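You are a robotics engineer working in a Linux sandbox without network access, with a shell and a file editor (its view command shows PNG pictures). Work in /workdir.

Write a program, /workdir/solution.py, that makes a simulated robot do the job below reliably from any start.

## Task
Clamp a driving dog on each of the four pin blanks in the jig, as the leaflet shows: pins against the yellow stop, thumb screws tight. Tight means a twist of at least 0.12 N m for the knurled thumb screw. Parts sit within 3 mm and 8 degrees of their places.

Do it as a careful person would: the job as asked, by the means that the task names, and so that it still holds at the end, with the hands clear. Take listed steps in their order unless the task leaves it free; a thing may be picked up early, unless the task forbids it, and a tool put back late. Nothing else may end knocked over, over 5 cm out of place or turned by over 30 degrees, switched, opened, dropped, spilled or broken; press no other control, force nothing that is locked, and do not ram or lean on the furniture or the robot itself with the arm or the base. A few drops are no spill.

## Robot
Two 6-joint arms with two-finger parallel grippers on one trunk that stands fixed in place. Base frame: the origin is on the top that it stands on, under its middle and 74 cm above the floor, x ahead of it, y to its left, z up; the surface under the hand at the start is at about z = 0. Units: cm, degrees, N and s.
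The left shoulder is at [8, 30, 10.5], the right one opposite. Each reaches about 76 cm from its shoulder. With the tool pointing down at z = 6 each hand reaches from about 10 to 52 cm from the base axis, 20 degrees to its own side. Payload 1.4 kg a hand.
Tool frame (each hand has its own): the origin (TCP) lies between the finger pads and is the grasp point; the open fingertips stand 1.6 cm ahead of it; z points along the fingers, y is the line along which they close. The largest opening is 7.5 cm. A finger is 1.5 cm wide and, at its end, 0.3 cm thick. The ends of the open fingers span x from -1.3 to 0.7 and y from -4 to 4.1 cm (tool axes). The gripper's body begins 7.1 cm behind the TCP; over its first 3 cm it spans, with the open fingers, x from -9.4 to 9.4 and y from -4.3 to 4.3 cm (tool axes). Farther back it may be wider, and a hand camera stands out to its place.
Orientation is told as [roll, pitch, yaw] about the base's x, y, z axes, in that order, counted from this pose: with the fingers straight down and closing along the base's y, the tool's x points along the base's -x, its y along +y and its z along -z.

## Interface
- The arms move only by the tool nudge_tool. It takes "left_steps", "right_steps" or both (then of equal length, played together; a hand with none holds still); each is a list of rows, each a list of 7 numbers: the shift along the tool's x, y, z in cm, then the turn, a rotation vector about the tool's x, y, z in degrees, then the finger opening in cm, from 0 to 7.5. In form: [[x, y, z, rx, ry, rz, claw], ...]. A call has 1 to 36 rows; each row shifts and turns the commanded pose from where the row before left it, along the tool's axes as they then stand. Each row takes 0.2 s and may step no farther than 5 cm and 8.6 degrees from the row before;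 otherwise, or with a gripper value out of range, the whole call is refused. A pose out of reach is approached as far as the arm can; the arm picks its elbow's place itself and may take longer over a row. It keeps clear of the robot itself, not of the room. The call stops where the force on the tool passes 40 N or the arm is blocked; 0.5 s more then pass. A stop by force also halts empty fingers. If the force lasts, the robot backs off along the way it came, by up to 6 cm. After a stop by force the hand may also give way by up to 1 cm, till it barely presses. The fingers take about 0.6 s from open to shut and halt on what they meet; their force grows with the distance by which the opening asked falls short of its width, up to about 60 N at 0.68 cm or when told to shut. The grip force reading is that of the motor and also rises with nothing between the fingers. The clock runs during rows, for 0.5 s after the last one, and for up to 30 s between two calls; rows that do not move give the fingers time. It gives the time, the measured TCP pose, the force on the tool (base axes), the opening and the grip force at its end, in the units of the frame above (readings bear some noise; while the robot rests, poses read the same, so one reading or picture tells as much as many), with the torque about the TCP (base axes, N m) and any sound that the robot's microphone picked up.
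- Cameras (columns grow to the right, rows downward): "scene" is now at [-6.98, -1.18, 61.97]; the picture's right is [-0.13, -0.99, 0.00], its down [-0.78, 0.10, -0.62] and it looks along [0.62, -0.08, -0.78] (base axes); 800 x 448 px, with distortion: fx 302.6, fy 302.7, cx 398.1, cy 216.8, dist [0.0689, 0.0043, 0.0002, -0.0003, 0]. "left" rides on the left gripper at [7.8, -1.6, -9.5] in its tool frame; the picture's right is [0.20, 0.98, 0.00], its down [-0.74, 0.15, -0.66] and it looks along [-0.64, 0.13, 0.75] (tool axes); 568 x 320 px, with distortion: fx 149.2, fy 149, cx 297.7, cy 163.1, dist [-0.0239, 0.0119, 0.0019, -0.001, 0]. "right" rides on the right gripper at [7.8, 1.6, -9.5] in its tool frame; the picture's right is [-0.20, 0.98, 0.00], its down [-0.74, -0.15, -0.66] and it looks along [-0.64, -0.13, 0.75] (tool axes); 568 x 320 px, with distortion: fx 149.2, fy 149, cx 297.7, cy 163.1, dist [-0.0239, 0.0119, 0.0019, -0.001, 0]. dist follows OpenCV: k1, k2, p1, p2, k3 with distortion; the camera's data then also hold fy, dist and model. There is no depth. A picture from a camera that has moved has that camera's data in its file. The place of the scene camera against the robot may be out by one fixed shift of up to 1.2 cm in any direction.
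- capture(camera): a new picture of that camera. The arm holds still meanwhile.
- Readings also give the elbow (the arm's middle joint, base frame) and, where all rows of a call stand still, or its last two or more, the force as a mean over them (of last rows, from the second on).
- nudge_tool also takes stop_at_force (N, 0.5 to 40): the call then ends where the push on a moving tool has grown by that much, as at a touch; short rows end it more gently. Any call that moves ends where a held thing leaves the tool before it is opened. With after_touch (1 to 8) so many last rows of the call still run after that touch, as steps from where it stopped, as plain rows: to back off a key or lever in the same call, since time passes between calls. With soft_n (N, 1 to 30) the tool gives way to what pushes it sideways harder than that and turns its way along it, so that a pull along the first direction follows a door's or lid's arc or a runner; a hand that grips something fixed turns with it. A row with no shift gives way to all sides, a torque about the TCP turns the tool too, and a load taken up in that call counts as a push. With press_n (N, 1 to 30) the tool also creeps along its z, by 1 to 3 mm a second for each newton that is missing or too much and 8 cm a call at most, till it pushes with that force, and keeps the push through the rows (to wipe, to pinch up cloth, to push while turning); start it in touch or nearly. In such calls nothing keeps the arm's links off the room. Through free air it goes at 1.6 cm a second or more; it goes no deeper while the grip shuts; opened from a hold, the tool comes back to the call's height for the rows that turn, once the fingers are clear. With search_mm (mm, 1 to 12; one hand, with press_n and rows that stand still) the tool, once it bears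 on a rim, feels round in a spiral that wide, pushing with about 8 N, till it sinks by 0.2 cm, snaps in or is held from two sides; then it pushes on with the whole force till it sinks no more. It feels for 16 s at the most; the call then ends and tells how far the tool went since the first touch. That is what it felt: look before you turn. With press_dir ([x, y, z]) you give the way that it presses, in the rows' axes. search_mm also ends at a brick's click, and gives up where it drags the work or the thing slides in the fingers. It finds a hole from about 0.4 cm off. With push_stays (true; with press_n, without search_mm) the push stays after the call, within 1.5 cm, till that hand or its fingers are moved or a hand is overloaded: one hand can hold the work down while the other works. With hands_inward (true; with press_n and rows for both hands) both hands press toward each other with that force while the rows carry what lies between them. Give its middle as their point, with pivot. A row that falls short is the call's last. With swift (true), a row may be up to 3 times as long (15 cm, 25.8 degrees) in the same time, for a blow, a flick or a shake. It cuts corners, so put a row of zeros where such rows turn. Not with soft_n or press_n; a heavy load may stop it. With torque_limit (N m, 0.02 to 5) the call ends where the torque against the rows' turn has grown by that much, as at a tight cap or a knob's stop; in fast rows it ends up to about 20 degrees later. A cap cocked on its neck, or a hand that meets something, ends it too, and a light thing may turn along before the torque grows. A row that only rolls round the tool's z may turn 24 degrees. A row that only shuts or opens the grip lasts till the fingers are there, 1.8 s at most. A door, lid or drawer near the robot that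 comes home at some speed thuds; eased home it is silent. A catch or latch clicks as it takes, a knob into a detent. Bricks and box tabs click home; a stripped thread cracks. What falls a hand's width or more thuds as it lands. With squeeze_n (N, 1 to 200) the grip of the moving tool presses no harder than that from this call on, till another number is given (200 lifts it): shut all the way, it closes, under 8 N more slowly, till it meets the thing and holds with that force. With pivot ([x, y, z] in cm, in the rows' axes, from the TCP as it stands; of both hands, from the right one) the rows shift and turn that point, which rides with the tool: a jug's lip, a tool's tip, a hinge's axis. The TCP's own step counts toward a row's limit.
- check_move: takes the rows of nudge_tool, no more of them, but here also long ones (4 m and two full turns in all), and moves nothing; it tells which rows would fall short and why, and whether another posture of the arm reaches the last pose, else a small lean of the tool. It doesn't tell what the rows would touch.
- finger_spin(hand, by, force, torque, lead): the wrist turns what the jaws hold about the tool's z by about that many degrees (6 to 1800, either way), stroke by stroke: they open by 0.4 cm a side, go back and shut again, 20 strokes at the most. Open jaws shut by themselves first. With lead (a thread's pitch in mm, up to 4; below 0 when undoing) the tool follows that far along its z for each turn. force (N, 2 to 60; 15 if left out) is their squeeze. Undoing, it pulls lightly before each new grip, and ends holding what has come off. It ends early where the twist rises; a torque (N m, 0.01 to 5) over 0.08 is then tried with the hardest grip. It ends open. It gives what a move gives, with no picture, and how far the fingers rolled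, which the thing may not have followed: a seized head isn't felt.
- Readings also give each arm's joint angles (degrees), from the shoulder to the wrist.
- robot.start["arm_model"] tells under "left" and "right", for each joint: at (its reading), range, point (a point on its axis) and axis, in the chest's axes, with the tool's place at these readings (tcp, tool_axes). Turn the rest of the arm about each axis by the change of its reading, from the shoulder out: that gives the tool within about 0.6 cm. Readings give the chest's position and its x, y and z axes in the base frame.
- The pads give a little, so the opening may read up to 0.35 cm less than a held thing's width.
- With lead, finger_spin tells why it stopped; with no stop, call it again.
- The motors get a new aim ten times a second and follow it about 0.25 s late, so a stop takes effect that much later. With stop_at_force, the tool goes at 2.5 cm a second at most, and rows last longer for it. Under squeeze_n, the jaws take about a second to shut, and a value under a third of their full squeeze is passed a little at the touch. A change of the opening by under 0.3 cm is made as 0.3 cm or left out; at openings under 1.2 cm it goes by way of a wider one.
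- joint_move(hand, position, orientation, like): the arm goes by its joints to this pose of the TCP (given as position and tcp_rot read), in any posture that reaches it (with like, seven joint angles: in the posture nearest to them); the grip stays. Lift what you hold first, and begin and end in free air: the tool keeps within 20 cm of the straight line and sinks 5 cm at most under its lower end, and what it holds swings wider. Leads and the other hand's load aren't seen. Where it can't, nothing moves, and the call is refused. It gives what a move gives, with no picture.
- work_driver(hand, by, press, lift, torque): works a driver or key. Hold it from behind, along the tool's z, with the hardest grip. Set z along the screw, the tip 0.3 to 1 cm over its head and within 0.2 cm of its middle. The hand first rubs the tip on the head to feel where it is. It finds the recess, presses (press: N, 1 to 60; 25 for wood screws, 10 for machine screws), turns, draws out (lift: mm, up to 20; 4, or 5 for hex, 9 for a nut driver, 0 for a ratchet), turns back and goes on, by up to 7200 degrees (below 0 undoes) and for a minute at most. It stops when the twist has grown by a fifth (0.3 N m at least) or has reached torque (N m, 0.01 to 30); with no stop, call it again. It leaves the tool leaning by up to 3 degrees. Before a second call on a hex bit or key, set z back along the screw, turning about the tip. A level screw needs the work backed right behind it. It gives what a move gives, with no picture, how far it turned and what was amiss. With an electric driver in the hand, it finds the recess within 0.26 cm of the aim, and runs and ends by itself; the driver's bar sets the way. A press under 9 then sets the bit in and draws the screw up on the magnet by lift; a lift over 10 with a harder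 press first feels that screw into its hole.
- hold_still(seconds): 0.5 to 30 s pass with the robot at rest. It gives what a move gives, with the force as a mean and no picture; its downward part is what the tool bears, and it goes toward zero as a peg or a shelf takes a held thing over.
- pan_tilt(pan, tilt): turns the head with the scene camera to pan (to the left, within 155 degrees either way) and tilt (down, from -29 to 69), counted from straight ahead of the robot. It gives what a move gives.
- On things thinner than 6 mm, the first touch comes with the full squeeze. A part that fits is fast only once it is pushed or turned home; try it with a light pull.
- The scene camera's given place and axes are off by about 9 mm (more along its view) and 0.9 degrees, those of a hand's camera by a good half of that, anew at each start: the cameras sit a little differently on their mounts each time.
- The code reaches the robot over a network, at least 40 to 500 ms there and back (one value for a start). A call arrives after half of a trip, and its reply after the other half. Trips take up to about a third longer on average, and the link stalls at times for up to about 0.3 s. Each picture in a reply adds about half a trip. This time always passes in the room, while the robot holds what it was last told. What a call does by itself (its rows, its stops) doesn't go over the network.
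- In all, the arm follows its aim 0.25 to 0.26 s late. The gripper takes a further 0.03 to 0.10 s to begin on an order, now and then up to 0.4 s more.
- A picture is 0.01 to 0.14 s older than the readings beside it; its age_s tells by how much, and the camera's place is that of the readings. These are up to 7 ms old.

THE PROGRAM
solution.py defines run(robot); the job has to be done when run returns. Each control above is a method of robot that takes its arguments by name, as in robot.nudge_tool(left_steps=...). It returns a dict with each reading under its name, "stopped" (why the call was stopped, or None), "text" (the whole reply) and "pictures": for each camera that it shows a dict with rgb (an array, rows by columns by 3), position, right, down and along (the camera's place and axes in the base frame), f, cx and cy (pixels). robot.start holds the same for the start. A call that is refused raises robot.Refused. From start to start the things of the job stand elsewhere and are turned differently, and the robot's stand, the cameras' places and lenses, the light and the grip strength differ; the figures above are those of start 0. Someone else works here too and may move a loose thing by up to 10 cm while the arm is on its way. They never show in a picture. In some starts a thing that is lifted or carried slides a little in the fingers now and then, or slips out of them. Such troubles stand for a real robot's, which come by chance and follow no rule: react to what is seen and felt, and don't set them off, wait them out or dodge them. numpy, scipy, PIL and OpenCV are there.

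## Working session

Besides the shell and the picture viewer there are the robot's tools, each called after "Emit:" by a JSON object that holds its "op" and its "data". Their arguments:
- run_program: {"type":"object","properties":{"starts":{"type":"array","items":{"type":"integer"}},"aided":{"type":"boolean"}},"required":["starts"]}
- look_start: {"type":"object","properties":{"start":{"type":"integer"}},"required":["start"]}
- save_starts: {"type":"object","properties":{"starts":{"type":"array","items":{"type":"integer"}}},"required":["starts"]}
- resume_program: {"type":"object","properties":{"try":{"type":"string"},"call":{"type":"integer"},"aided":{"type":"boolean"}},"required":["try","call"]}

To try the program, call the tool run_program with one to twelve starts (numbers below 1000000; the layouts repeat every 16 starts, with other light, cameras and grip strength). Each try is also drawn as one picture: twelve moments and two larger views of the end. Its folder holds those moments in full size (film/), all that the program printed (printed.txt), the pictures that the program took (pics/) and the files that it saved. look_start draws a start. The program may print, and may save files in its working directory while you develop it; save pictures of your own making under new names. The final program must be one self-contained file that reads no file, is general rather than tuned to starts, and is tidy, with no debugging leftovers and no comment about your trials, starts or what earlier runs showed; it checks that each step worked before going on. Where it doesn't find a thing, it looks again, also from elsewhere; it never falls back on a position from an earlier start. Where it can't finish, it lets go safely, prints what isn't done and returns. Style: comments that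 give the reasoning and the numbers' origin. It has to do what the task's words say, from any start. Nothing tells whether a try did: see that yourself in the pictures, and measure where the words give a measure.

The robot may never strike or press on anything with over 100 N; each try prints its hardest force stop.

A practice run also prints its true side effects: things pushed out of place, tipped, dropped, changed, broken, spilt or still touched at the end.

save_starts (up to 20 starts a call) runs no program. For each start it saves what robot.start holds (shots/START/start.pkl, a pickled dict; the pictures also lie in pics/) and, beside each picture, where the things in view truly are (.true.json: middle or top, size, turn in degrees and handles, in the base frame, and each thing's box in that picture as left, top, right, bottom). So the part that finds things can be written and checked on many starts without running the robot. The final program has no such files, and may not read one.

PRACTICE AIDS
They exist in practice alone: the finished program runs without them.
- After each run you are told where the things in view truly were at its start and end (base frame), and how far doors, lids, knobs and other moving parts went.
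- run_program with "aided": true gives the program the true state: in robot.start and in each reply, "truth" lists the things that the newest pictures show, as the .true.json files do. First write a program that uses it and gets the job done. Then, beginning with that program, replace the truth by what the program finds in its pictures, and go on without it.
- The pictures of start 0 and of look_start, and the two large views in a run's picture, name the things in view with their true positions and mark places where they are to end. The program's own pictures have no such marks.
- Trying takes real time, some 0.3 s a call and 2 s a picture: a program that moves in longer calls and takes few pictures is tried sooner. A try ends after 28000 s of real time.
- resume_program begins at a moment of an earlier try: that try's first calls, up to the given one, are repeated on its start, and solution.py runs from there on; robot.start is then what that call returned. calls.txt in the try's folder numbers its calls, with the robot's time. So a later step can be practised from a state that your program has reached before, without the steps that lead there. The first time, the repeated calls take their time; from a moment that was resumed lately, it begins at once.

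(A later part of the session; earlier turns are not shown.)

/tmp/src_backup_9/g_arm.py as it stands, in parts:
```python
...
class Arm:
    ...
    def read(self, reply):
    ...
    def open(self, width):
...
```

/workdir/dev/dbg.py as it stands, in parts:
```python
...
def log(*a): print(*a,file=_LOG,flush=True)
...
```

Emit:
{"op": "run_program", "data": {"starts": [352,353,354,355,356,357,358,359,361,364,366,367]}}

```text
start 352: the program ran to its end; ended at 2064 s after 864 calls; force stops 0; side effects: none; picture: runs/038_start352/film.png
truly, at the start (base frame, cm): tailed driving dog middle [20.6, -3.4, 3.7], turned -176.0 degrees; plain pin blank middle [79.5, 10.1, 2.6], turned -148.0 degrees; tailed driving dog middle [14.2, -3.9, 3.7], turned -176.0 degrees; plain pin blank middle [76.0, 7.8, 2.6], turned -148.0 degrees; tailed driving dog middle [21.0, -9.8, 3.7], turned -176.0 degrees; plain pin blank middle [72.4, 5.6, 2.6], turned -148.0 degrees; tailed driving dog middle [14.6, -10.3, 3.7], turned -176.0 degrees; plain pin blank middle [68.9, 3.3, 2.6], turned -148.0 degrees; knurled thumb screw middle [27.3, 15.3, 1.8], turned 152.0 degrees; knurled thumb screw middle [22.7, 17.7, 1.8], turned 152.0 degrees; knurled thumb screw middle [24.9, 10.7, 1.8], turned 152.0 degrees; knurled thumb screw middle [20.3, 13.1, 1.8], turned 152.0 degrees; screw block middle [23.8, 14.2, 0.9], turned 152.0 degrees; leaflet middle [64.5, -29.4, 13.3], turned -159.0 degrees; dog block middle [17.6, -6.8, 1.4], turned -176.0 degrees; pin rest middle [74.2, 6.7, 1.4], turned -148.0 degrees
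truly, at the end (base frame, cm): tailed driving dog middle [46.5, -5.4, 4.3], turned -180.0 degrees; plain pin blank middle [53.5, 0.0, 5.6], turned -180.0 degrees; tailed driving dog middle [32.5, -5.4, 4.3], turned -179.0 degrees; plain pin blank middle [46.5, 0.0, 5.6], turned -180.0 degrees; tailed driving dog middle [53.5, -5.4, 4.3], turned -179.0 degrees; plain pin blank middle [32.5, 0.0, 5.6], turned -180.0 degrees; tailed driving dog middle [39.5, -5.4, 4.3], turned -179.0 degrees; plain pin blank middle [39.5, 0.0, 5.6], turned -180.0 degrees; knurled thumb screw middle [46.5, -5.4, 7.6], turned 119.0 degrees; knurled thumb screw middle [53.5, -5.4, 7.6], turned 110.0 degrees; knurled thumb screw middle [32.5, -5.4, 7.6], turned 131.0 degrees; knurled thumb screw middle [39.5, -5.4, 7.6], turned 121.0 degrees; dog block middle [17.6, -6.8, 1.4], turned -176.0 degrees; screw block middle [23.9, 14.2, 0.9], turned 154.0 degrees
Done: 4 of 4 dogs seated, 4 of 4 pins against the stop, 4 of 4 screws tight
calls 864 views 234 real 1810 cpu 192

start 353: the program ran to its end; ended at 1642 s after 724 calls; force stops 0; side effects: none; picture: runs/038_start353/film.png
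truly, at the start (base frame, cm): tailed driving dog middle [34.8, -43.9, 3.7], turned -92.0 degrees; plain pin blank middle [27.8, 26.2, 2.6], turned -83.0 degrees; tailed driving dog middle [34.5, -50.3, 3.7], turned -92.0 degrees; plain pin blank middle [28.3, 22.0, 2.6], turned -83.0 degrees; tailed driving dog middle [41.2, -44.2, 3.7], turned -92.0 degrees; plain pin blank middle [28.8, 17.9, 2.6], turned -83.0 degrees; tailed driving dog middle [40.9, -50.6, 3.7], turned -92.0 degrees; plain pin blank middle [29.3, 13.7, 2.6], turned -83.0 degrees; knurled thumb screw middle [23.0, -39.0, 1.8], turned -92.0 degrees; knurled thumb screw middle [22.8, -44.2, 1.8], turned -92.0 degrees; knurled thumb screw middle [28.2, -39.2, 1.8], turned -92.0 degrees; knurled thumb screw middle [28.0, -44.4, 1.8], turned -92.0 degrees; pin rest middle [28.6, 19.9, 1.4], turned -83.0 degrees; screw block middle [25.5, -41.7, 0.9], turned -92.0 degrees; dog block middle [37.8, -47.3, 1.4], turned -92.0 degrees; brown crate middle [67.0, 35.5, 5.2], turned -87.0 degrees
truly, at the end (base frame, cm): tailed driving dog middle [35.4, -20.5, 4.3], turned -90.0 degrees; plain pin blank middle [30.0, -6.5, 5.6], turned -90.0 degrees; tailed driving dog middle [35.4, -13.5, 4.3], turned 91.0 degrees; plain pin blank middle [30.0, -13.5, 5.6], turned -90.0 degrees; tailed driving dog middle [35.4, -27.5, 4.3], turned 89.0 degrees; plain pin blank middle [30.0, -20.5, 5.6], turned -90.0 degrees; tailed driving dog middle [35.4, -6.5, 4.3], turned 90.0 degrees; plain pin blank middle [30.0, -27.5, 5.6], turned -90.0 degrees; knurled thumb screw middle [35.4, -27.5, 7.6], turned -71.0 degrees; knurled thumb screw middle [35.4, -20.5, 7.6], turned -39.0 degrees; knurled thumb screw middle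 [35.4, -13.5, 7.6], turned -40.0 degrees; knurled thumb screw middle [35.4, -6.5, 7.6], turned -20.0 degrees; screw block middle [25.6, -41.7, 0.9], turned -92.0 degrees; pin rest middle [28.6, 19.9, 1.4], turned -83.0 degrees; dog block middle [37.8, -47.3, 1.4], turned -92.0 degrees; brown crate middle [67.0, 35.5, 5.2], turned -87.0 degrees
Done: 4 of 4 dogs seated, 4 of 4 pins against the stop, 4 of 4 screws tight
calls 724 views 214 real 1731 cpu 270

start 354: the program ran to its end; ended at 2367 s after 1177 calls; force stops 0; side effects: none; picture: runs/038_start354/film.png
truly, at the start (base frame, cm): tailed driving dog middle [16.3, -5.4, 3.7], turned -170.0 degrees; plain pin blank middle [79.9, 6.8, 2.6], turned -149.0 degrees; tailed driving dog middle [10.0, -6.5, 3.7], turned -170.0 degrees; plain pin blank middle [76.3, 4.6, 2.6], turned -149.0 degrees; tailed driving dog middle [17.3, -11.7, 3.7], turned -170.0 degrees; plain pin blank middle [72.7, 2.4, 2.6], turned -149.0 degrees; tailed driving dog middle [11.0, -12.8, 3.7], turned -170.0 degrees; plain pin blank middle [69.2, 0.2, 2.6], turned -149.0 degrees; knurled thumb screw middle [31.7, 19.3, 1.8], turned -163.0 degrees; knurled thumb screw middle [26.7, 17.7, 1.8], turned -163.0 degrees; knurled thumb screw middle [33.2, 14.3, 1.8], turned -163.0 degrees; knurled thumb screw middle [28.3, 12.8, 1.8], turned -163.0 degrees; screw block middle [30.0, 16.0, 0.9], turned -163.0 degrees; dog block middle [13.6, -9.1, 1.4], turned -170.0 degrees; pin rest middle [74.5, 3.5, 1.4], turned -149.0 degrees
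truly, at the end (base frame, cm): tailed driving dog middle [46.5, -5.4, 4.3], turned -180.0 degrees; plain pin blank middle [53.5, 0.0, 5.6], turned -180.0 degrees; tailed driving dog middle [32.5, -5.4, 4.3], turned -179.0 degrees; plain pin blank middle [46.5, 0.0, 5.6], turned -180.0 degrees; tailed driving dog middle [53.5, -5.4, 4.3], turned 179.0 degrees; plain pin blank middle [39.5, 0.0, 5.6], turned 0.0 degrees; tailed driving dog middle [39.5, -5.4, 4.3], turned -179.0 degrees; plain pin blank middle [32.5, 0.0, 5.6], turned 0.0 degrees; knurled thumb screw middle [32.5, -5.4, 7.6], turned 152.0 degrees; knurled thumb screw middle [53.5, -5.4, 7.6], turned 158.0 degrees; knurled thumb screw middle [39.5, -5.4, 7.6], turned -179.0 degrees; knurled thumb screw middle [46.5, -5.4, 7.6], turned 173.0 degrees; dog block middle [13.6, -9.1, 1.4], turned -170.0 degrees; screw block middle [29.9, 16.0, 0.9], turned -163.0 degrees
Trouble with a pin: the fingers do not get round the pin
Trouble with a screw: left arm: stopped in row 6 (left hand): the held thing left the tool; the commanded pose is now the measured one
Done: 4 of 4 dogs seated, 4 of 4 pins against the stop, 4 of 4 screws tight
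calls 1177 views 324 real 2406 cpu 408

start 355: the program ran to its end; ended at 1928 s after 734 calls; force stops 0; side effects: none; picture: runs/038_start355/film.png
truly, at the start (base frame, cm): tailed driving dog middle [23.4, -60.8, 3.7], turned -73.0 degrees; plain pin blank middle [22.0, -0.7, 2.6], turned -97.0 degrees; tailed driving dog middle [25.3, -66.9, 3.7], turned -73.0 degrees; plain pin blank middle [21.4, -4.8, 2.6], turned -97.0 degrees; tailed driving dog middle [29.5, -58.9, 3.7], turned -73.0 degrees; plain pin blank middle [20.9, -9.0, 2.6], turned -97.0 degrees; tailed driving dog middle [31.4, -65.0, 3.7], turned -73.0 degrees; plain pin blank middle [20.4, -13.2, 2.6], turned -97.0 degrees; knurled thumb screw middle [2.2, -53.4, 1.8], turned -99.0 degrees; knurled thumb screw middle [1.4, -58.5, 1.8], turned -99.0 degrees; knurled thumb screw middle [7.3, -54.2, 1.8], turned -99.0 degrees; knurled thumb screw middle [6.5, -59.3, 1.8], turned -99.0 degrees; leaflet middle [49.2, -47.6, 13.3], turned -92.0 degrees; brown crate middle [57.0, 15.5, 5.2], turned -87.0 degrees; pin rest middle [21.2, -6.9, 1.4], turned -97.0 degrees; dog block middle [27.4, -62.9, 1.4], turned -73.0 degrees
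truly, at the end (base frame, cm): tailed driving dog middle [25.4, -26.5, 4.3], turned 92.0 degrees; plain pin blank middle [20.0, -47.5, 5.6], turned -90.0 degrees; tailed driving dog middle [25.4, -40.5, 4.3], turned -89.0 degrees; plain pin blank middle [20.0, -40.5, 5.6], turned -90.0 degrees; tailed driving dog middle [25.4, -47.5, 4.3], turned -89.0 degrees; plain pin blank middle [20.0, -26.5, 5.6], turned -90.0 degrees; knurled thumb screw middle [25.4, -47.5, 7.6], turned -50.0 degrees; knurled thumb screw middle [25.4, -40.5, 7.6], turned -30.0 degrees; knurled thumb screw middle [25.4, -26.5, 7.6], turned -8.0 degrees; screw block middle [4.4, -56.4, 0.9], turned -99.0 degrees; brown crate middle [57.0, 15.5, 5.2], turned -87.0 degrees; dog block middle [27.4, -62.9, 1.4], turned -73.0 degrees; leaflet middle [49.2, -47.6, 13.3], turned -92.0 degrees; pin rest middle [21.2, -7.0, 1.4], turned -97.0 degrees
Done: 4 of 4 dogs seated, 4 of 4 pins against the stop, 4 of 4 screws tight
calls 734 views 221 real 1870 cpu 243

start 356: the program ran to its end; ended at 1884 s after 746 calls; force stops 0; side effects: none; picture: runs/038_start356/film.png
truly, at the start (base frame, cm): tailed driving dog middle [33.3, -41.8, 3.7], turned -67.0 degrees; plain pin blank middle [31.5, 31.6, 2.6], turned -73.0 degrees; tailed driving dog middle [35.8, -47.7, 3.7], turned -67.0 degrees; plain pin blank middle [32.8, 27.6, 2.6], turned -73.0 degrees; tailed driving dog middle [39.2, -39.4, 3.7], turned -67.0 degrees; plain pin blank middle [34.0, 23.6, 2.6], turned -73.0 degrees; tailed driving dog middle [41.7, -45.3, 3.7], turned -67.0 degrees; plain pin blank middle [35.2, 19.6, 2.6], turned -73.0 degrees; knurled thumb screw middle [19.1, -38.8, 1.8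], turned -80.0 degrees; knurled thumb screw middle [20.0, -43.9, 1.8], turned -80.0 degrees; knurled thumb screw middle [24.2, -37.9, 1.8], turned -80.0 degrees; knurled thumb screw middle [25.1, -43.0, 1.8], turned -80.0 degrees; pin rest middle [33.4, 25.6, 1.4], turned -73.0 degrees; screw block middle [22.1, -40.9, 0.9], turned -80.0 degrees; dog block middle [37.5, -43.5, 1.4], turned -67.0 degrees; brown crate middle [67.0, 35.5, 5.2], turned -87.0 degrees
truly, at the end (base frame, cm): tailed driving dog middle [35.4, -27.5, 4.3], turned -90.0 degrees; plain pin blank middle [30.0, -6.5, 5.6], turned -90.0 degrees; tailed driving dog middle [35.4, -6.5, 4.3], turned 91.0 degrees; plain pin blank middle [30.0, -20.5, 5.6], turned -90.0 degrees; tailed driving dog middle [35.4, -13.5, 4.3], turned 90.0 degrees; plain pin blank middle [30.0, -13.5, 5.6], turned -90.0 degrees; tailed driving dog middle [35.4, -20.5, 4.3], turned 91.0 degrees; plain pin blank middle [30.0, -27.5, 5.6], turned -90.0 degrees; knurled thumb screw middle [35.4, -27.5, 7.6], turned -10.0 degrees; knurled thumb screw middle [35.4, -20.5, 7.6], turned -19.0 degrees; knurled thumb screw middle [35.4, -13.5, 7.6], turned -30.0 degrees; knurled thumb screw middle [35.4, -6.5, 7.6], turned -11.0 degrees; pin rest middle [33.4, 25.5, 1.4], turned -73.0 degrees; screw block middle [22.2, -40.8, 0.9], turned -80.0 degrees; dog block middle [37.5, -43.5, 1.4], turned -67.0 degrees; brown crate middle [67.0, 35.5, 5.2], turned -87.0 degrees
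Done: 4 of 4 dogs seated, 4 of 4 pins against the stop, 4 of 4 screws tight
calls 746 views 219 real 1765 cpu 218

start 357: the program ran to its end; ended at 1654 s after 751 calls; force stops 0; side effects: none; picture: runs/038_start357/film.png
truly, at the start (base frame, cm): tailed driving dog middle [33.0, -37.4, 3.7], turned -95.0 degrees; plain pin blank middle [33.8, 30.2, 2.6], turned -82.0 degrees; tailed driving dog middle [32.5, -43.8, 3.7], turned -95.0 degrees; plain pin blank middle [34.4, 26.0, 2.6], turned -82.0 degrees; tailed driving dog middle [39.4, -38.0, 3.7], turned -95.0 degrees; plain pin blank middle [34.9, 21.8, 2.6], turned -82.0 degrees; tailed driving dog middle [38.9, -44.3, 3.7], turned -95.0 degrees; plain pin blank middle [35.5, 17.7, 2.6], turned -82.0 degrees; knurled thumb screw middle [18.5, -41.2, 1.8], turned -73.0 degrees; knurled thumb screw middle [20.0, -46.2, 1.8], turned -73.0 degrees; knurled thumb screw middle [23.5, -39.8, 1.8], turned -73.0 degrees; knurled thumb screw middle [25.0, -44.7, 1.8], turned -73.0 degrees; pin rest middle [34.7, 23.9, 1.4], turned -82.0 degrees; screw block middle [21.8, -43.0, 0.9], turned -73.0 degrees; dog block middle [36.0, -40.9, 1.4], turned -95.0 degrees; brown crate middle [67.0, 35.5, 5.2], turned -87.0 degrees
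truly, at the end (base frame, cm): tailed driving dog middle [35.4, -27.5, 4.3], turned 91.0 degrees; plain pin blank middle [30.0, -6.5, 5.6], turned -90.0 degrees; tailed driving dog middle [35.4, -6.5, 4.3], turned 90.0 degrees; plain pin blank middle [30.0, -20.5, 5.6], turned -90.0 degrees; tailed driving dog middle [35.4, -20.5, 4.3], turned 90.0 degrees; plain pin blank middle [30.0, -13.5, 5.6], turned -90.0 degrees; tailed driving dog middle [35.4, -13.5, 4.3], turned -89.0 degrees; plain pin blank middle [30.0, -27.5, 5.6], turned -90.0 degrees; knurled thumb screw middle [35.4, -20.5, 7.6], turned -49.0 degrees; knurled thumb screw middle [35.4, -27.5, 7.6], turned -30.0 degrees; knurled thumb screw middle [35.4, -13.5, 7.6], turned -19.0 degrees; knurled thumb screw middle [35.4, -6.5, 7.6], turned 0.0 degrees; screw block middle [21.8, -43.0, 0.9], turned -73.0 degrees; pin rest middle [34.7, 23.9, 1.4], turned -82.0 degrees; dog block middle [36.0, -40.9, 1.4], turned -95.0 degrees; brown crate middle [67.0, 35.5, 5.2], turned -87.0 degrees
Done: 4 of 4 dogs seated, 4 of 4 pins against the stop, 4 of 4 screws tight
calls 751 views 217 real 1648 cpu 209

start 358: the program ran to its end; ended at 1641 s after 743 calls; force stops 0; side effects: none; picture: runs/038_start358/film.png
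truly, at the start (base frame, cm): tailed driving dog middle [35.5, -58.8, 3.7], turned -89.0 degrees; plain pin blank middle [36.9, -3.7, 2.6], turned -115.0 degrees; tailed driving dog middle [35.6, -65.2, 3.7], turned -89.0 degrees; plain pin blank middle [35.1, -7.5, 2.6], turned -115.0 degrees; tailed driving dog middle [41.9, -58.7, 3.7], turned -89.0 degrees; plain pin blank middle [33.3, -11.3, 2.6], turned -115.0 degrees; tailed driving dog middle [42.0, -65.1, 3.7], turned -89.0 degrees; plain pin blank middle [31.6, -15.1, 2.6], turned -115.0 degrees; knurled thumb screw middle [22.6, -59.5, 1.8], turned -77.0 degrees; knurled thumb screw middle [23.7, -64.6, 1.8], turned -77.0 degrees; knurled thumb screw middle [27.6, -58.4, 1.8], turned -77.0 degrees; knurled thumb screw middle [28.8, -63.4, 1.8], turned -77.0 degrees; leaflet middle [57.2, -32.0, 13.3], turned -87.0 degrees; pin rest middle [34.2, -9.4, 1.4], turned -115.0 degrees; brown crate middle [67.0, 15.5, 5.2], turned -87.0 degrees; dog block middle [38.8, -62.0, 1.4], turned -89.0 degrees
truly, at the end (base frame, cm): tailed driving dog middle [35.4, -33.5, 4.3], turned -89.0 degrees; plain pin blank middle [30.0, -26.5, 5.6], turned -90.0 degrees; tailed driving dog middle [35.4, -40.5, 4.3], turned -89.0 degrees; plain pin blank middle [30.0, -40.5, 5.6], turned -90.0 degrees; tailed driving dog middle [35.4, -26.5, 4.3], turned 90.0 degrees; plain pin blank middle [30.0, -47.5, 5.6], turned -90.0 degrees; tailed driving dog middle [35.4, -47.5, 4.3], turned -92.0 degrees; plain pin blank middle [30.0, -33.5, 5.6], turned -90.0 degrees; knurled thumb screw middle [35.4, -33.5, 7.6], turned 131.0 degrees; knurled thumb screw middle [35.4, -47.5, 7.6], turned -43.0 degrees; knurled thumb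 screw middle [35.4, -40.5, 7.6], turned -50.0 degrees; knurled thumb screw middle [35.4, -26.5, 7.6], turned -10.0 degrees; pin rest middle [34.2, -9.5, 1.4], turned -115.0 degrees; brown crate middle [67.0, 15.5, 5.2], turned -87.0 degrees
Done: 4 of 4 dogs seated, 4 of 4 pins against the stop, 4 of 4 screws tight
calls 743 views 219 real 1679 cpu 226

start 359: the program ran to its end; ended at 1725 s after 732 calls; force stops 0; side effects: none; picture: runs/038_start359/film.png
truly, at the start (base frame, cm): tailed driving dog middle [33.4, -40.0, 3.7], turned -75.0 degrees; plain pin blank middle [35.0, 27.9, 2.6], turned -123.0 degrees; tailed driving dog middle [35.0, -46.2, 3.7], turned -75.0 degrees; plain pin blank middle [32.7, 24.4, 2.6], turned -123.0 degrees; tailed driving dog middle [39.6, -38.4, 3.7], turned -75.0 degrees; plain pin blank middle [30.5, 20.8, 2.6], turned -123.0 degrees; tailed driving dog middle [41.2, -44.6, 3.7], turned -75.0 degrees; plain pin blank middle [28.2, 17.3, 2.6], turned -123.0 degrees; knurled thumb screw middle [15.6, -40.5, 1.8], turned -73.0 degrees; knurled thumb screw middle [17.0, -45.4, 1.8], turned -73.0 degrees; knurled thumb screw middle [20.5, -39.0, 1.8], turned -73.0 degrees; knurled thumb screw middle [22.0, -44.0, 1.8], turned -73.0 degrees; pin rest middle [31.6, 22.6, 1.4], turned -123.0 degrees; screw block middle [18.8, -42.2, 0.9], turned -73.0 degrees; dog block middle [37.3, -42.3, 1.4], turned -75.0 degrees; brown crate middle [67.0, 35.5, 5.2], turned -87.0 degrees
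truly, at the end (base frame, cm): tailed driving dog middle [35.4, -20.5, 4.3], turned -90.0 degrees; plain pin blank middle [30.0, -13.5, 5.6], turned -90.0 degrees; tailed driving dog middle [35.4, -13.5, 4.3], turned 89.0 degrees; plain pin blank middle [30.0, -6.5, 5.6], turned -90.0 degrees; tailed driving dog middle [35.4, -27.5, 4.3], turned 89.0 degrees; plain pin blank middle [30.0, -20.5, 5.6], turned -90.0 degrees; tailed driving dog middle [35.4, -6.5, 4.3], turned 91.0 degrees; plain pin blank middle [30.0, -27.5, 5.6], turned 90.0 degrees; knurled thumb screw middle [35.4, -13.5, 7.6], turned 39.0 degrees; knurled thumb screw middle [35.4, -27.5, 7.6], turned -11.0 degrees; knurled thumb screw middle [35.4, -20.5, 7.6], turned 1.0 degrees; knurled thumb screw middle [35.4, -6.5, 7.6], turned 10.0 degrees; screw block middle [18.8, -42.3, 0.9], turned -74.0 degrees; pin rest middle [31.6, 22.5, 1.4], turned -122.0 degrees; dog block middle [37.3, -42.3, 1.4], turned -75.0 degrees; leaflet middle [56.6, -25.1, 13.3], turned -92.0 degrees
Done: 4 of 4 dogs seated, 4 of 4 pins against the stop, 4 of 4 screws tight
calls 732 views 215 real 1696 cpu 214

start 361: the program ran to its end; ended at 1838 s after 742 calls; force stops 0; side effects: none; picture: runs/038_start361/film.png
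truly, at the start (base frame, cm): tailed driving dog middle [35.2, -38.6, 3.7], turned -102.0 degrees; plain pin blank middle [31.8, 28.4, 2.6], turned -118.0 degrees; tailed driving dog middle [33.9, -44.9, 3.7], turned -102.0 degrees; plain pin blank middle [29.8, 24.7, 2.6], turned -118.0 degrees; tailed driving dog middle [41.5, -40.0, 3.7], turned -102.0 degrees; plain pin blank middle [27.8, 21.0, 2.6], turned -118.0 degrees; tailed driving dog middle [40.2, -46.2, 3.7], turned -102.0 degrees; plain pin blank middle [25.8, 17.3, 2.6], turned -118.0 degrees; knurled thumb screw middle [22.3, -37.4, 1.8], turned -111.0 degrees; knurled thumb screw middle [20.4, -42.3, 1.8], turned -111.0 degrees; knurled thumb screw middle [27.1, -39.3, 1.8], turned -111.0 degrees; knurled thumb screw middle [25.3, -44.2, 1.8], turned -111.0 degrees; pin rest middle [28.8, 22.8, 1.4], turned -118.0 degrees; screw block middle [23.8, -40.8, 0.9], turned -111.0 degrees; dog block middle [37.7, -42.4, 1.4], turned -102.0 degrees; brown crate middle [67.0, 35.5, 5.2], turned -87.0 degrees
truly, at the end (base frame, cm): tailed driving dog middle [35.4, -13.5, 4.3], turned -89.0 degrees; plain pin blank middle [30.0, -20.5, 5.6], turned -90.0 degrees; tailed driving dog middle [35.4, -6.5, 4.3], turned 91.0 degrees; plain pin blank middle [30.0, -6.5, 5.6], turned -90.0 degrees; tailed driving dog middle [35.4, -20.5, 4.3], turned 91.0 degrees; plain pin blank middle [30.0, -13.5, 5.6], turned -90.0 degrees; tailed driving dog middle [35.4, -27.5, 4.3], turned 92.0 degrees; plain pin blank middle [30.0, -27.5, 5.6], turned 90.0 degrees; knurled thumb screw middle [35.4, -27.5, 7.6], turned -68.0 degrees; knurled thumb screw middle [35.4, -20.5, 7.6], turned -48.0 degrees; knurled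 thumb screw middle [35.4, -13.5, 7.6], turned -58.0 degrees; knurled thumb screw middle [35.4, -6.5, 7.6], turned -39.0 degrees; pin rest middle [28.8, 22.8, 1.4], turned -118.0 degrees; screw block middle [23.8, -40.8, 0.9], turned -111.0 degrees; dog block middle [37.7, -42.4, 1.4], turned -102.0 degrees; brown crate middle [67.0, 35.5, 5.2], turned -87.0 degrees
Done: 4 of 4 dogs seated, 4 of 4 pins against the stop, 4 of 4 screws tight
calls 742 views 212 real 1773 cpu 215

start 364: the program ran to its end; ended at 1775 s after 767 calls; force stops 0; side effects: none; picture: runs/038_start364/film.png
truly, at the start (base frame, cm): tailed driving dog middle [24.8, -59.3, 3.7], turned -102.0 degrees; plain pin blank middle [21.7, -0.7, 2.6], turned -102.0 degrees; tailed driving dog middle [23.5, -65.5, 3.7], turned -102.0 degrees; plain pin blank middle [20.8, -4.8, 2.6], turned -102.0 degrees; tailed driving dog middle [31.1, -60.6, 3.7], turned -102.0 degrees; plain pin blank middle [19.9, -8.9, 2.6], turned -102.0 degrees; tailed driving dog middle [29.8, -66.9, 3.7], turned -102.0 degrees; plain pin blank middle [19.0, -13.0, 2.6], turned -102.0 degrees; knurled thumb screw middle [7.5, -56.6, 1.8], turned -89.0 degrees; knurled thumb screw middle [7.5, -61.8, 1.8], turned -89.0 degrees; knurled thumb screw middle [12.7, -56.6, 1.8], turned -89.0 degrees; knurled thumb screw middle [12.7, -61.8, 1.8], turned -89.0 degrees; screw block middle [10.1, -59.2, 0.9], turned -89.0 degrees; dog block middle [27.3, -63.1, 1.4], turned -102.0 degrees; brown crate middle [57.0, 15.5, 5.2], turned -87.0 degrees; pin rest middle [20.4, -6.9, 1.4], turned -102.0 degrees
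truly, at the end (base frame, cm): tailed driving dog middle [25.4, -26.5, 4.3], turned 90.0 degrees; plain pin blank middle [20.0, -33.5, 5.6], turned 90.0 degrees; plain pin blank middle [20.0, -26.5, 5.6], turned 90.0 degrees; tailed driving dog middle [25.4, -33.5, 4.3], turned -92.0 degrees; knurled thumb screw middle [25.4, -33.5, 7.6], turned -12.0 degrees; knurled thumb screw middle [25.4, -26.5, 7.6], turned -20.0 degrees; screw block middle [10.1, -59.2, 0.9], turned -90.0 degrees; brown crate middle [57.0, 15.5, 5.2], turned -87.0 degrees; dog block middle [27.3, -63.0, 1.4], turned -102.0 degrees; pin rest middle [20.4, -6.9, 1.4], turned -102.0 degrees
Trouble with a pin: right arm: out of reach
Done: 4 of 4 dogs seated, 4 of 4 pins against the stop, 4 of 4 screws tight
calls 767 views 224 real 1882 cpu 293

start 366: the program ran to its end; ended at 2310 s after 903 calls; force stops 0; side effects: none; picture: runs/038_start366/film.png
truly, at the start (base frame, cm): tailed driving dog middle [15.6, -6.2, 3.7], turned -166.0 degrees; plain pin blank middle [79.7, 13.2, 2.6], turned -161.0 degrees; tailed driving dog middle [9.4, -7.8, 3.7], turned -166.0 degrees; plain pin blank middle [75.7, 11.8, 2.6], turned -161.0 degrees; tailed driving dog middle [17.1, -12.4, 3.7], turned -166.0 degrees; plain pin blank middle [71.8, 10.4, 2.6], turned -161.0 degrees; tailed driving dog middle [10.9, -14.0, 3.7], turned -166.0 degrees; plain pin blank middle [67.8, 9.0, 2.6], turned -161.0 degrees; knurled thumb screw middle [25.1, 17.9, 1.8], turned -180.0 degrees; knurled thumb screw middle [19.9, 17.9, 1.8], turned -180.0 degrees; knurled thumb screw middle [25.1, 12.7, 1.8], turned -180.0 degrees; knurled thumb screw middle [19.9, 12.7, 1.8], turned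 -180.0 degrees; screw block middle [22.5, 15.3, 0.9], turned -180.0 degrees; dog block middle [13.3, -10.1, 1.4], turned -166.0 degrees; pin rest middle [73.8, 11.1, 1.4], turned -161.0 degrees
truly, at the end (base frame, cm): tailed driving dog middle [46.5, -5.4, 4.3], turned 180.0 degrees; plain pin blank middle [53.5, 0.1, 5.6], turned -180.0 degrees; tailed driving dog middle [32.5, -5.4, 4.3], turned -178.0 degrees; plain pin blank middle [46.5, 0.0, 5.6], turned -180.0 degrees; tailed driving dog middle [53.5, -5.4, 4.3], turned -179.0 degrees; plain pin blank middle [32.5, 0.0, 5.6], turned -180.0 degrees; tailed driving dog middle [39.5, -5.4, 4.3], turned -179.0 degrees; plain pin blank middle [39.5, 0.0, 5.6], turned 180.0 degrees; knurled thumb screw middle [53.5, -5.4, 7.6], turned 142.0 degrees; knurled thumb screw middle [39.5, -5.4, 7.6], turned 152.0 degrees; knurled thumb screw middle [46.5, -5.4, 7.6], turned 140.0 degrees; knurled thumb screw middle [32.5, -5.4, 7.6], turned 151.0 degrees; dog block middle [13.3, -10.1, 1.4], turned -166.0 degrees; screw block middle [22.5, 15.3, 0.9], turned 180.0 degrees
Done: 4 of 4 dogs seated, 4 of 4 pins against the stop, 4 of 4 screws tight
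calls 903 views 244 real 2093 cpu 256

start 367: the simulator could not run this start; take another
```

```bash
cd /workdir; cat dev/ctx.sh; bash dev/ctx.sh 038_start354 1 30 190; echo ======; bash dev/ctx.sh 038_start364 1 24 220
```

```text
#!/bin/bash
# ctx.sh run_start k n [width]: the n log lines before the k-th RECOVER
L=/workdir/runs/$1/log.txt; at=$(grep -n '^RECOVER' $L | sed -n "$2p" | cut -d: -f1)
head -n $at $L | grep -v 'fingers q\|^SAVED\|TEXT stopped\|^STOPPED' | sed 's/ lead \[.*//; s/\[ */[/g; s/  */ /g; s/ tw / t/; s/in jig/@/' | tail -n $3 | cut -c1-${4:-150}
 move left n=2 short [-0. 0.01 0.54 -0.13 -0.06 -0.06] q [29.4 38.7 58.5 56.8 80.5 -60.7] t-0.04 w 2.29
-- view 125 left call 384 [52.38 5.48 11.02]
 jig q=0.74 n=904 s=1.2 moved [-0.02 -0.02 -0.02 -0.02 0.07 0.02] z 0.01
 pin q=0.58 n=77 s=0.0 moved [0. 0. -0. -0. 0. -0.01] @ [-8.83 10.5 5.64] [57.3 -0.01 -0.01]
 move left n=3 short [0.06 0.3 -0.22 0.42 -0.44 -0.11] q [29.8 40.5 59.8 53.5 81.1 -60.3] t-0.07 w 2.29
-- view 126 left call 386 [52.98 4.96 9.14]
 jig q=0.75 n=920 s=17.6 moved [0.15 -0.16 0.01 0.01 0.01 -0.21] z 0.01
 pin q=0.63 n=79 s=0.2 moved [0.01 -0. -0. -0. 0. -0. ] @ [-8.83 10.5 5.64] [57.3 -0.01 -0.01]
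 resync
 move left n=6 short [0.6 1.7 -0.02 -1.85 0.07 -0.04] q [29.9 41.9 59.6 52.9 80.9 -59.9] t0.02 w 2.29
 resync
 move left n=1 short [0. 1.71 -0. -1.83 -1.18 0. ] q [29.8 41.9 59.6 52.9 80.8 -59.9] t-0.02 w 2.29
 resync
 move left n=1 short [0. 1.67 -0. -1.83 -1.31 -0. ] q [29.8 41.9 59.6 52.9 80.8 -59.9] t0.02 w 2.29
 resync
 move left n=1 short [0. 1.49 0. -1.99 -1.35 -0. ] q [29.8 42.1 59.4 53.1 80.7 -59.8] t0.01 w 2.29
 resync
 move left n=1 short [0. 1.53 0. -1.95 -1.14 -0. ] q [29.6 42.2 59.2 53.3 80.3 -59.8] t-0.01 w 2.29
 resync
 move left n=1 short [0. 1.52 0. -2.08 -1.04 -0. ] q [29.5 42.3 58.9 53.5 79.8 -59.8] t0.0 w 2.29
 resync
 move left n=1 short [0. 1.48 0. -2.1 -1.09 -0. ] q [29.4 42.5 58.6 53.8 79.5 -59.8] t0.03 w 2.29
 resync
 move left n=1 short [0. 1.38 0. -2.22 -1.02 0. ] q [29.3 42.7 58.1 54.2 79.1 -59.8] t0.01 w 2.29
 resync
 move left n=1 short [0. 1.24 0. -2.38 -1.07 -0. ] q [29.2 43.1 57.3 54.9 79. -59.7] t0.0 w 2.29
 resync
 move left n=1 short [-0. 1.61 -0. -1.74 -0.96 0. ] q [29.2 43.1 57.3 54.9 78.9 -59.7] t0.0 w 2.29
 trim left 0.915
RECOVER the fingers do not get round the pin ['fit_next', 'fit_next', 'push_home', 'reach']
======
-- view 58 right call 166 [17.92 -35.8 11.33]
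 jig q=0.81 n=881 s=0.1 moved [0. 0.01 0.01 -0. -0.01 0.02] z -0.04
 pin q=0.71 n=78 s=0.4 moved [0.09 0. 0. -0. 0.01 -0.02] @ [-6.14 3.5 5.64] [57.3 -0.01 -0. ]
SLIDE right stroke 2.4 z [0. 0.31 -0.95]
 move right n=3 short [-0.29 -0.07 -0. -0. -0.33 -0.35] q [-36.5 -17.3 123.9 83.1 76.8 -35.8] t-0.01 w 2.34
-- view 59 right call 168 [15.52 -35.52 11.02]
 jig q=0.79 n=717 s=0.4 moved [-0.01 -0.03 0.01 -0.02 -0.01 -0.06] z -0.04
 pin q=0.61 n=57 s=0.0 moved [-0. -0. -0. 0. 0. 0.] @ [-6.14 3.5 5.64] [57.3 -0.01 -0. ]
 move right n=4 short [-0.46 0.02 -0.07 0.07 -0.02 -0.58] q [-34.6 -17.9 128.6 78.5 76.2 -33.9] t0.0 w 2.34
-- view 60 right call 170 [15.57 -34.78 9.11]
 jig q=0.80 n=725 s=0.6 moved [-0.02 0.01 -0.01 0.04 0.03 -0.01] z -0.04
 pin q=0.62 n=63 s=0.0 moved [0. -0. -0. -0. -0. -0.] @ [-6.14 3.5 5.64] [57.3 -0.01 -0. ]
 TEXT right hand out of reach, approached as far as the arm can: row 8 (row 8: the arm would meet the robot's body; short by 0.3 cm and 0.0 degrees)
 resync
 resync
 move right n=9 short [0.27 0.4 1.26 -1.4 0.04 -0.02] q [-33.3 -18.4 132.9 74.1 75.8 -32.4] t-0.01 w 2.34
 move right n=1 short [-0. 0.09 -0. 0.27 -0. -0. ] q [-33.2 -15.5 133. 73.4 75.8 -32.3] t0.04 w 2.34
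 move right n=1 short [0. 0. 0. 0.19 -0. 0. ] q [-33.3 -15.5 133. 73.4 75.8 -32.3] t0.01 w 2.34
 move right n=1 short [0. 0. 0. 0.03 -0. -0. ] q [-33.3 -15.5 133. 73.6 75.9 -32.3] t-0.01 w 2.34
 trim left 0.048
 grip 1.12
 TEXT right hand out of reach, approached as far as the arm can: row 1 (row 1: the arm would meet the robot's body; short by 0.5 cm and 2.0 degrees)
 resync
RECOVER right arm: out of reach ['fit_next', 'fit_next', 'push_home', 'move', 'send']
```

View /workdir/runs/038_start364/film.png

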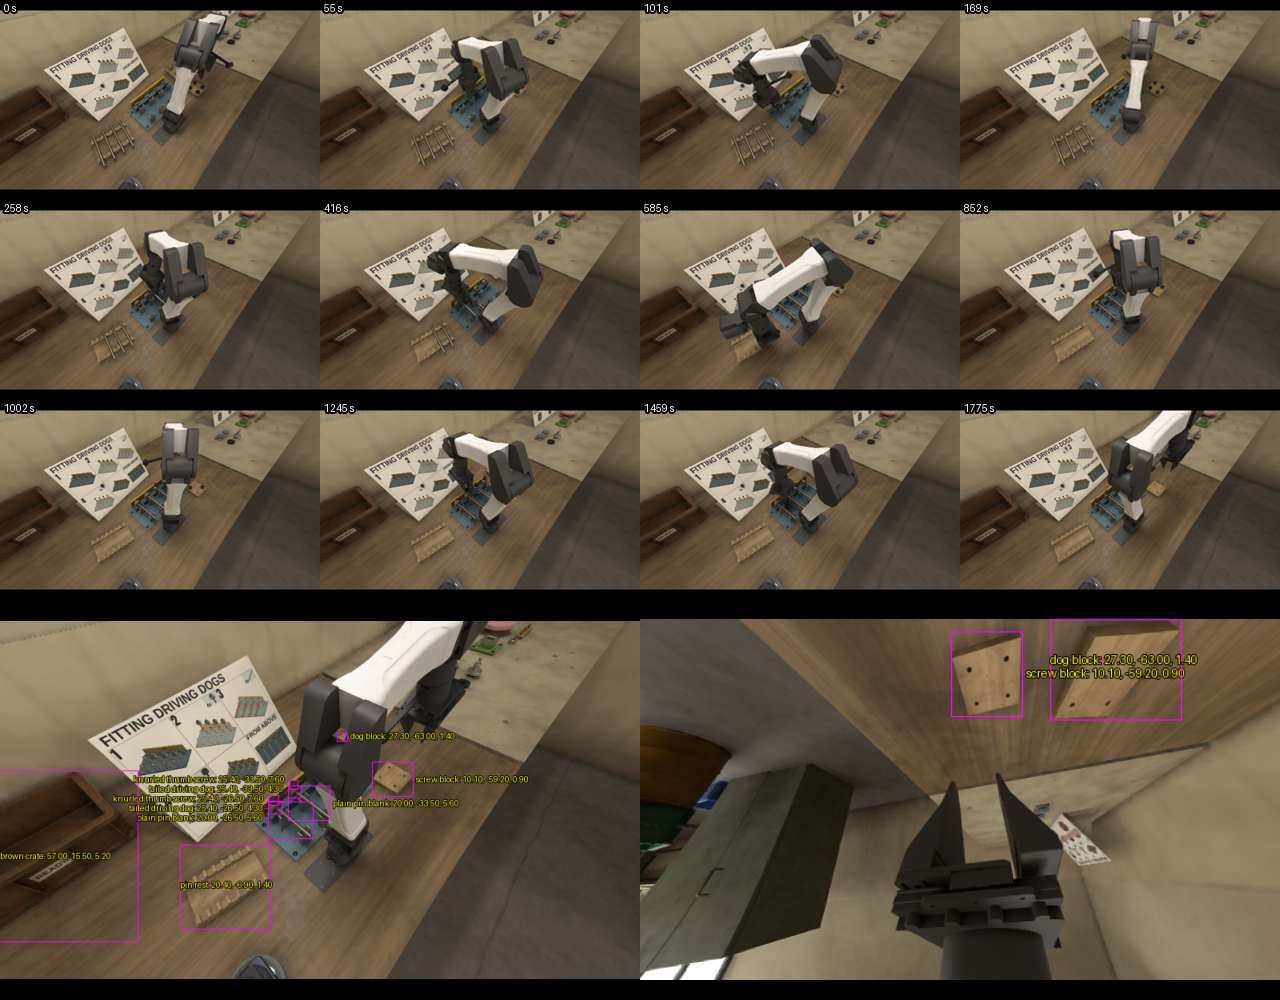

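```bash
cd /workdir; L=runs/038_start354/log.txt; at=$(grep -n '^RECOVER' $L | sed -n 1p | cut -d: -f1); head -n $at $L | grep 'move left\|SLIDE' | tail -n 19 | head -n 11 | sed 's/\[ */[/g; s/  */ /g' | cut -c1-230; echo; grep -E "^(RECOVER|HUNT|FOUND|STOPOVER|PLAN|PUTBACK|SLIDE)" $L | cut -c1-150
```

```text
 move left n=10 short [0.07 0.06 0.27 -0.43 -1.67 0.07] q [11.8 38.3 58.2 63.6 48.9 -73.4] tw 0.01 w 1.1 lead [-0.39 -1.68 -0.91 -0.96 -0.88 -0.55 0.5 1.23 0.7 0.47 0.73 0.46]
 move left n=3 short [-0.04 -1.22 0.03 -1.32 -1.23 0.28] q [13.4 40.1 65.7 55.3 48.9 -71.6] tw -0.01 w 1.1 lead [-0.39 -1.68 -0.91 -1.21 -1.13 -0.55 0.48 0.98 0.71 0.47 0.73 0.6 ]
 move left n=5 short [-0. 0.14 -0.39 -0.34 -1.02 -0.32] q [13.4 39. 70. 50.2 48.7 -71. ] tw -0.07 w 1.1 lead [-0.39 -1.61 -0.91 -1.38 -1.38 -0.55 0.48 0.98 0.52 0.47 0.73 0.44]
 move left n=5 short [-0.02 -0.05 0.53 -0.7 0.04 0.21] q [13.5 39.5 71.1 48.1 47.5 -71.6] tw 0.04 w 1.1 lead [-0.39 -1.61 -0.91 -1.38 -1.38 -0.55 0.48 0.98 0.52 0.47 0.73 0.44]
 move left n=5 short [-0.11 0.39 -0.09 0.65 0.46 -0.15] q [9.5 36.7 67.7 56.8 45.8 -76.3] tw -0.01 w 2.29 lead [-0.44 -1.41 -0.95 -1.38 -1.15 -0.62 0.48 0.98 0.52 0.72 0.73 0.44]
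SLIDE left stroke 2.4 z [0.34 0.29 -0.89]
 move left n=5 short [-0.23 -0.51 0.85 -0.17 0.56 0.36] q [29.4 37.7 56.8 59.9 79.6 -61.5] tw 0.01 w 2.29 lead [-0.44 -1.41 -0.7 -1.38 -1.15 -0.62 0.36 0.73 0.52 0.63 0.98 0.62]
 move left n=2 short [-0. 0.01 0.54 -0.13 -0.06 -0.06] q [29.4 38.7 58.5 56.8 80.5 -60.7] tw -0.04 w 2.29 lead [-0.44 -1.41 -0.7 -1.45 -1.15 -0.62 0.36 0.74 0.77 0.63 0.95 0.59]
 move left n=3 short [0.06 0.3 -0.22 0.42 -0.44 -0.11] q [29.8 40.5 59.8 53.5 81.1 -60.3] tw -0.07 w 2.29 lead [-0.44 -1.41 -0.7 -1.24 -1.15 -0.62 0.39 0.89 0.66 0.63 0.73 0.53]
 move left n=6 short [0.6 1.7 -0.02 -1.85 0.07 -0.04] q [29.9 41.9 59.6 52.9 80.9 -59.9] tw 0.02 w 2.29 lead [-0.44 -1.41 -0.71 -1.49 -1.12 -0.62 0.64 1.14 0.66 0.63 0.73 0.51]
 move left n=1 short [0. 1.71 -0. -1.83 -1.18 0. ] q [29.8 41.9 59.6 52.9 80.8 -59.9] tw -0.02 w 2.29 lead [-0.44 -1.41 -0.71 -1.74 -1.37 -0.62 0.64 1.39 0.66 0.63 0.73 0.51]

PLAN dog 2 -> 10.5 right w=1.38 hold [0.   0.77 0.94] z [ 0.49  0.08 -0.87]
PLAN dog 3 -> 3.5 right w=1.38 hold [0.   0.64 1.03] z [ 0.38  0.06 -0.92]
PLAN dog 0 -> -3.5 right w=1.38 hold [0.   0.5  1.11] z [ 0.26  0.04 -0.97]
PLAN dog 1 -> -10.5 right w=1.38 hold [0.   0.35 1.16] z [ 0.13  0.02 -0.99]
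PLAN pin 0 -> -10.5 right w=1.2 hold [1.16 0.76 0.55] z [ 0.8   0.18 -0.57]
SLIDE right stroke 2.4 z [-0.34  0.   -0.94]
SLIDE right stroke 2.4 z [-0.34  0.   -0.94]
PLAN pin 1 -> -3.5 right w=1.2 hold [1.16 0.84 0.43] z [ 0.87  0.22 -0.44]
SLIDE right stroke 2.4 z [-0.34  0.15 -0.93]
SLIDE right stroke 2.4 z [-0.34  0.15 -0.93]
PLAN pin 2 -> 3.5 left w=1.2 hold [6.89 0.52 0.52] z [ 0.79 -0.23 -0.56]
SLIDE left stroke 2.4 z [ 0.34  0.15 -0.93]
SLIDE left stroke 2.4 z [ 0.34  0.15 -0.93]
PLAN pin 3 -> 10.5 left w=1.2 hold [6.98 0.45 0.45] z [ 0.8  -0.34 -0.5 ]
SLIDE left stroke 2.4 z [ 0.34  0.29 -0.89]
RECOVER the fingers do not get round the pin ['fit_next', 'fit_next', 'push_home', 'reach']
SLIDE left stroke 2.4 z [ 0.34  0.43 -0.84]
SLIDE left stroke 2.4 z [ 0.34  0.29 -0.89]
PLAN screw 3 -> -10.5 left w=2.18 hold [-0.32  0.27  1.18] z [ 0.24 -0.1  -0.97]
RECOVER left arm: stopped in row 6 (left hand): the held thing left the tool; the commanded pose is now the measured one ['fit_next', 'fit_next', 'fet
HUNT screw [31.88 19.52  5.5 ]
FOUND screw [31.83 19.47  2.79] tilt 6.0
PLAN screw 3 -> -10.5 left w=2.18 hold [ 0.12 -0.33  0.94] z [ 0.36 -0.06 -0.93]
PLAN screw 2 -> -3.5 left w=2.18 hold [-0.37  0.44  1.12] z [ 0.33 -0.2  -0.92]
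PLAN screw 0 -> 3.5 right w=2.18 hold [-0.44 -0.37  1.12] z [ 0.2   0.32 -0.92]
PLAN screw 1 -> 10.5 right w=2.18 hold [-0.46 -0.55  1.03] z [ 0.19  0.46 -0.87]
```

```bash
cd /workdir; python - <<'EOF'
import re,glob,numpy as np
# how far the joints fall short in the last approach, and the trim residual, over the last full runs
for run in ('034','036','038'):
    tr=[];n=0;res=0
    for f in glob.glob(f'runs/{run}_start*/log.txt'):
        t=open(f).read()
        tr+=[float(x) for x in re.findall(r'trim left ([\d.]+)',t)]
        res+=t.count('resync'); n+=1
    tr=np.array(tr); print(run,n,len(tr),np.percentile(tr,[50,90,99,99.9]).round(3),(tr>.2).sum(),'resyncs',res)
EOF
grep -h "Trouble" runs/03[2468]_start*/printed.txt | cut -c1-110 | sed 's/row [0-9]*/row N/' | sort | uniq -c | sort -rn
```

```text
034 12 563 [0.031 0.069 0.085 0.103] 0 resyncs 308
036 12 610 [0.031 0.07  0.086 0.104] 0 resyncs 388
038 11 511 [0.032 0.066 0.084 0.493] 1 resyncs 315
      9 Trouble with a screw: right arm: out of reach
      6 Trouble with a screw: the screw that was lost is not found
      4 Trouble with a screw: the fingers do not get round the screw
      3 Trouble with a screw: the screw does not find its hole
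      3 Trouble with a dog: right arm: stopped in row N (right hand): the held thing left the tool; the commanded pos
      2 Trouble with a dog: the dog does not find its hole
      1 Trouble with a screw: that is out of reach of the right arm
      1 Trouble with a screw: right arm: stopped in row N (right hand): the held thing left the tool; the commanded po
      1 Trouble with a screw: left arm: stopped in row N (left hand): the held thing left the tool; the commanded pose
      1 Trouble with a screw: left arm: out of reach
      1 Trouble with a pin: the pin is not seen where it should be
      1 Trouble with a pin: the pin does not reach the stop
      1 Trouble with a pin: the fingers do not get round the pin
      1 Trouble with a pin: right arm: out of reach
      1 Trouble with a dog: the dog has slid in the fingers
      1 Trouble with a dog: right arm: stopped in row N (right hand): the held thing left the tool; the commanded pose
```

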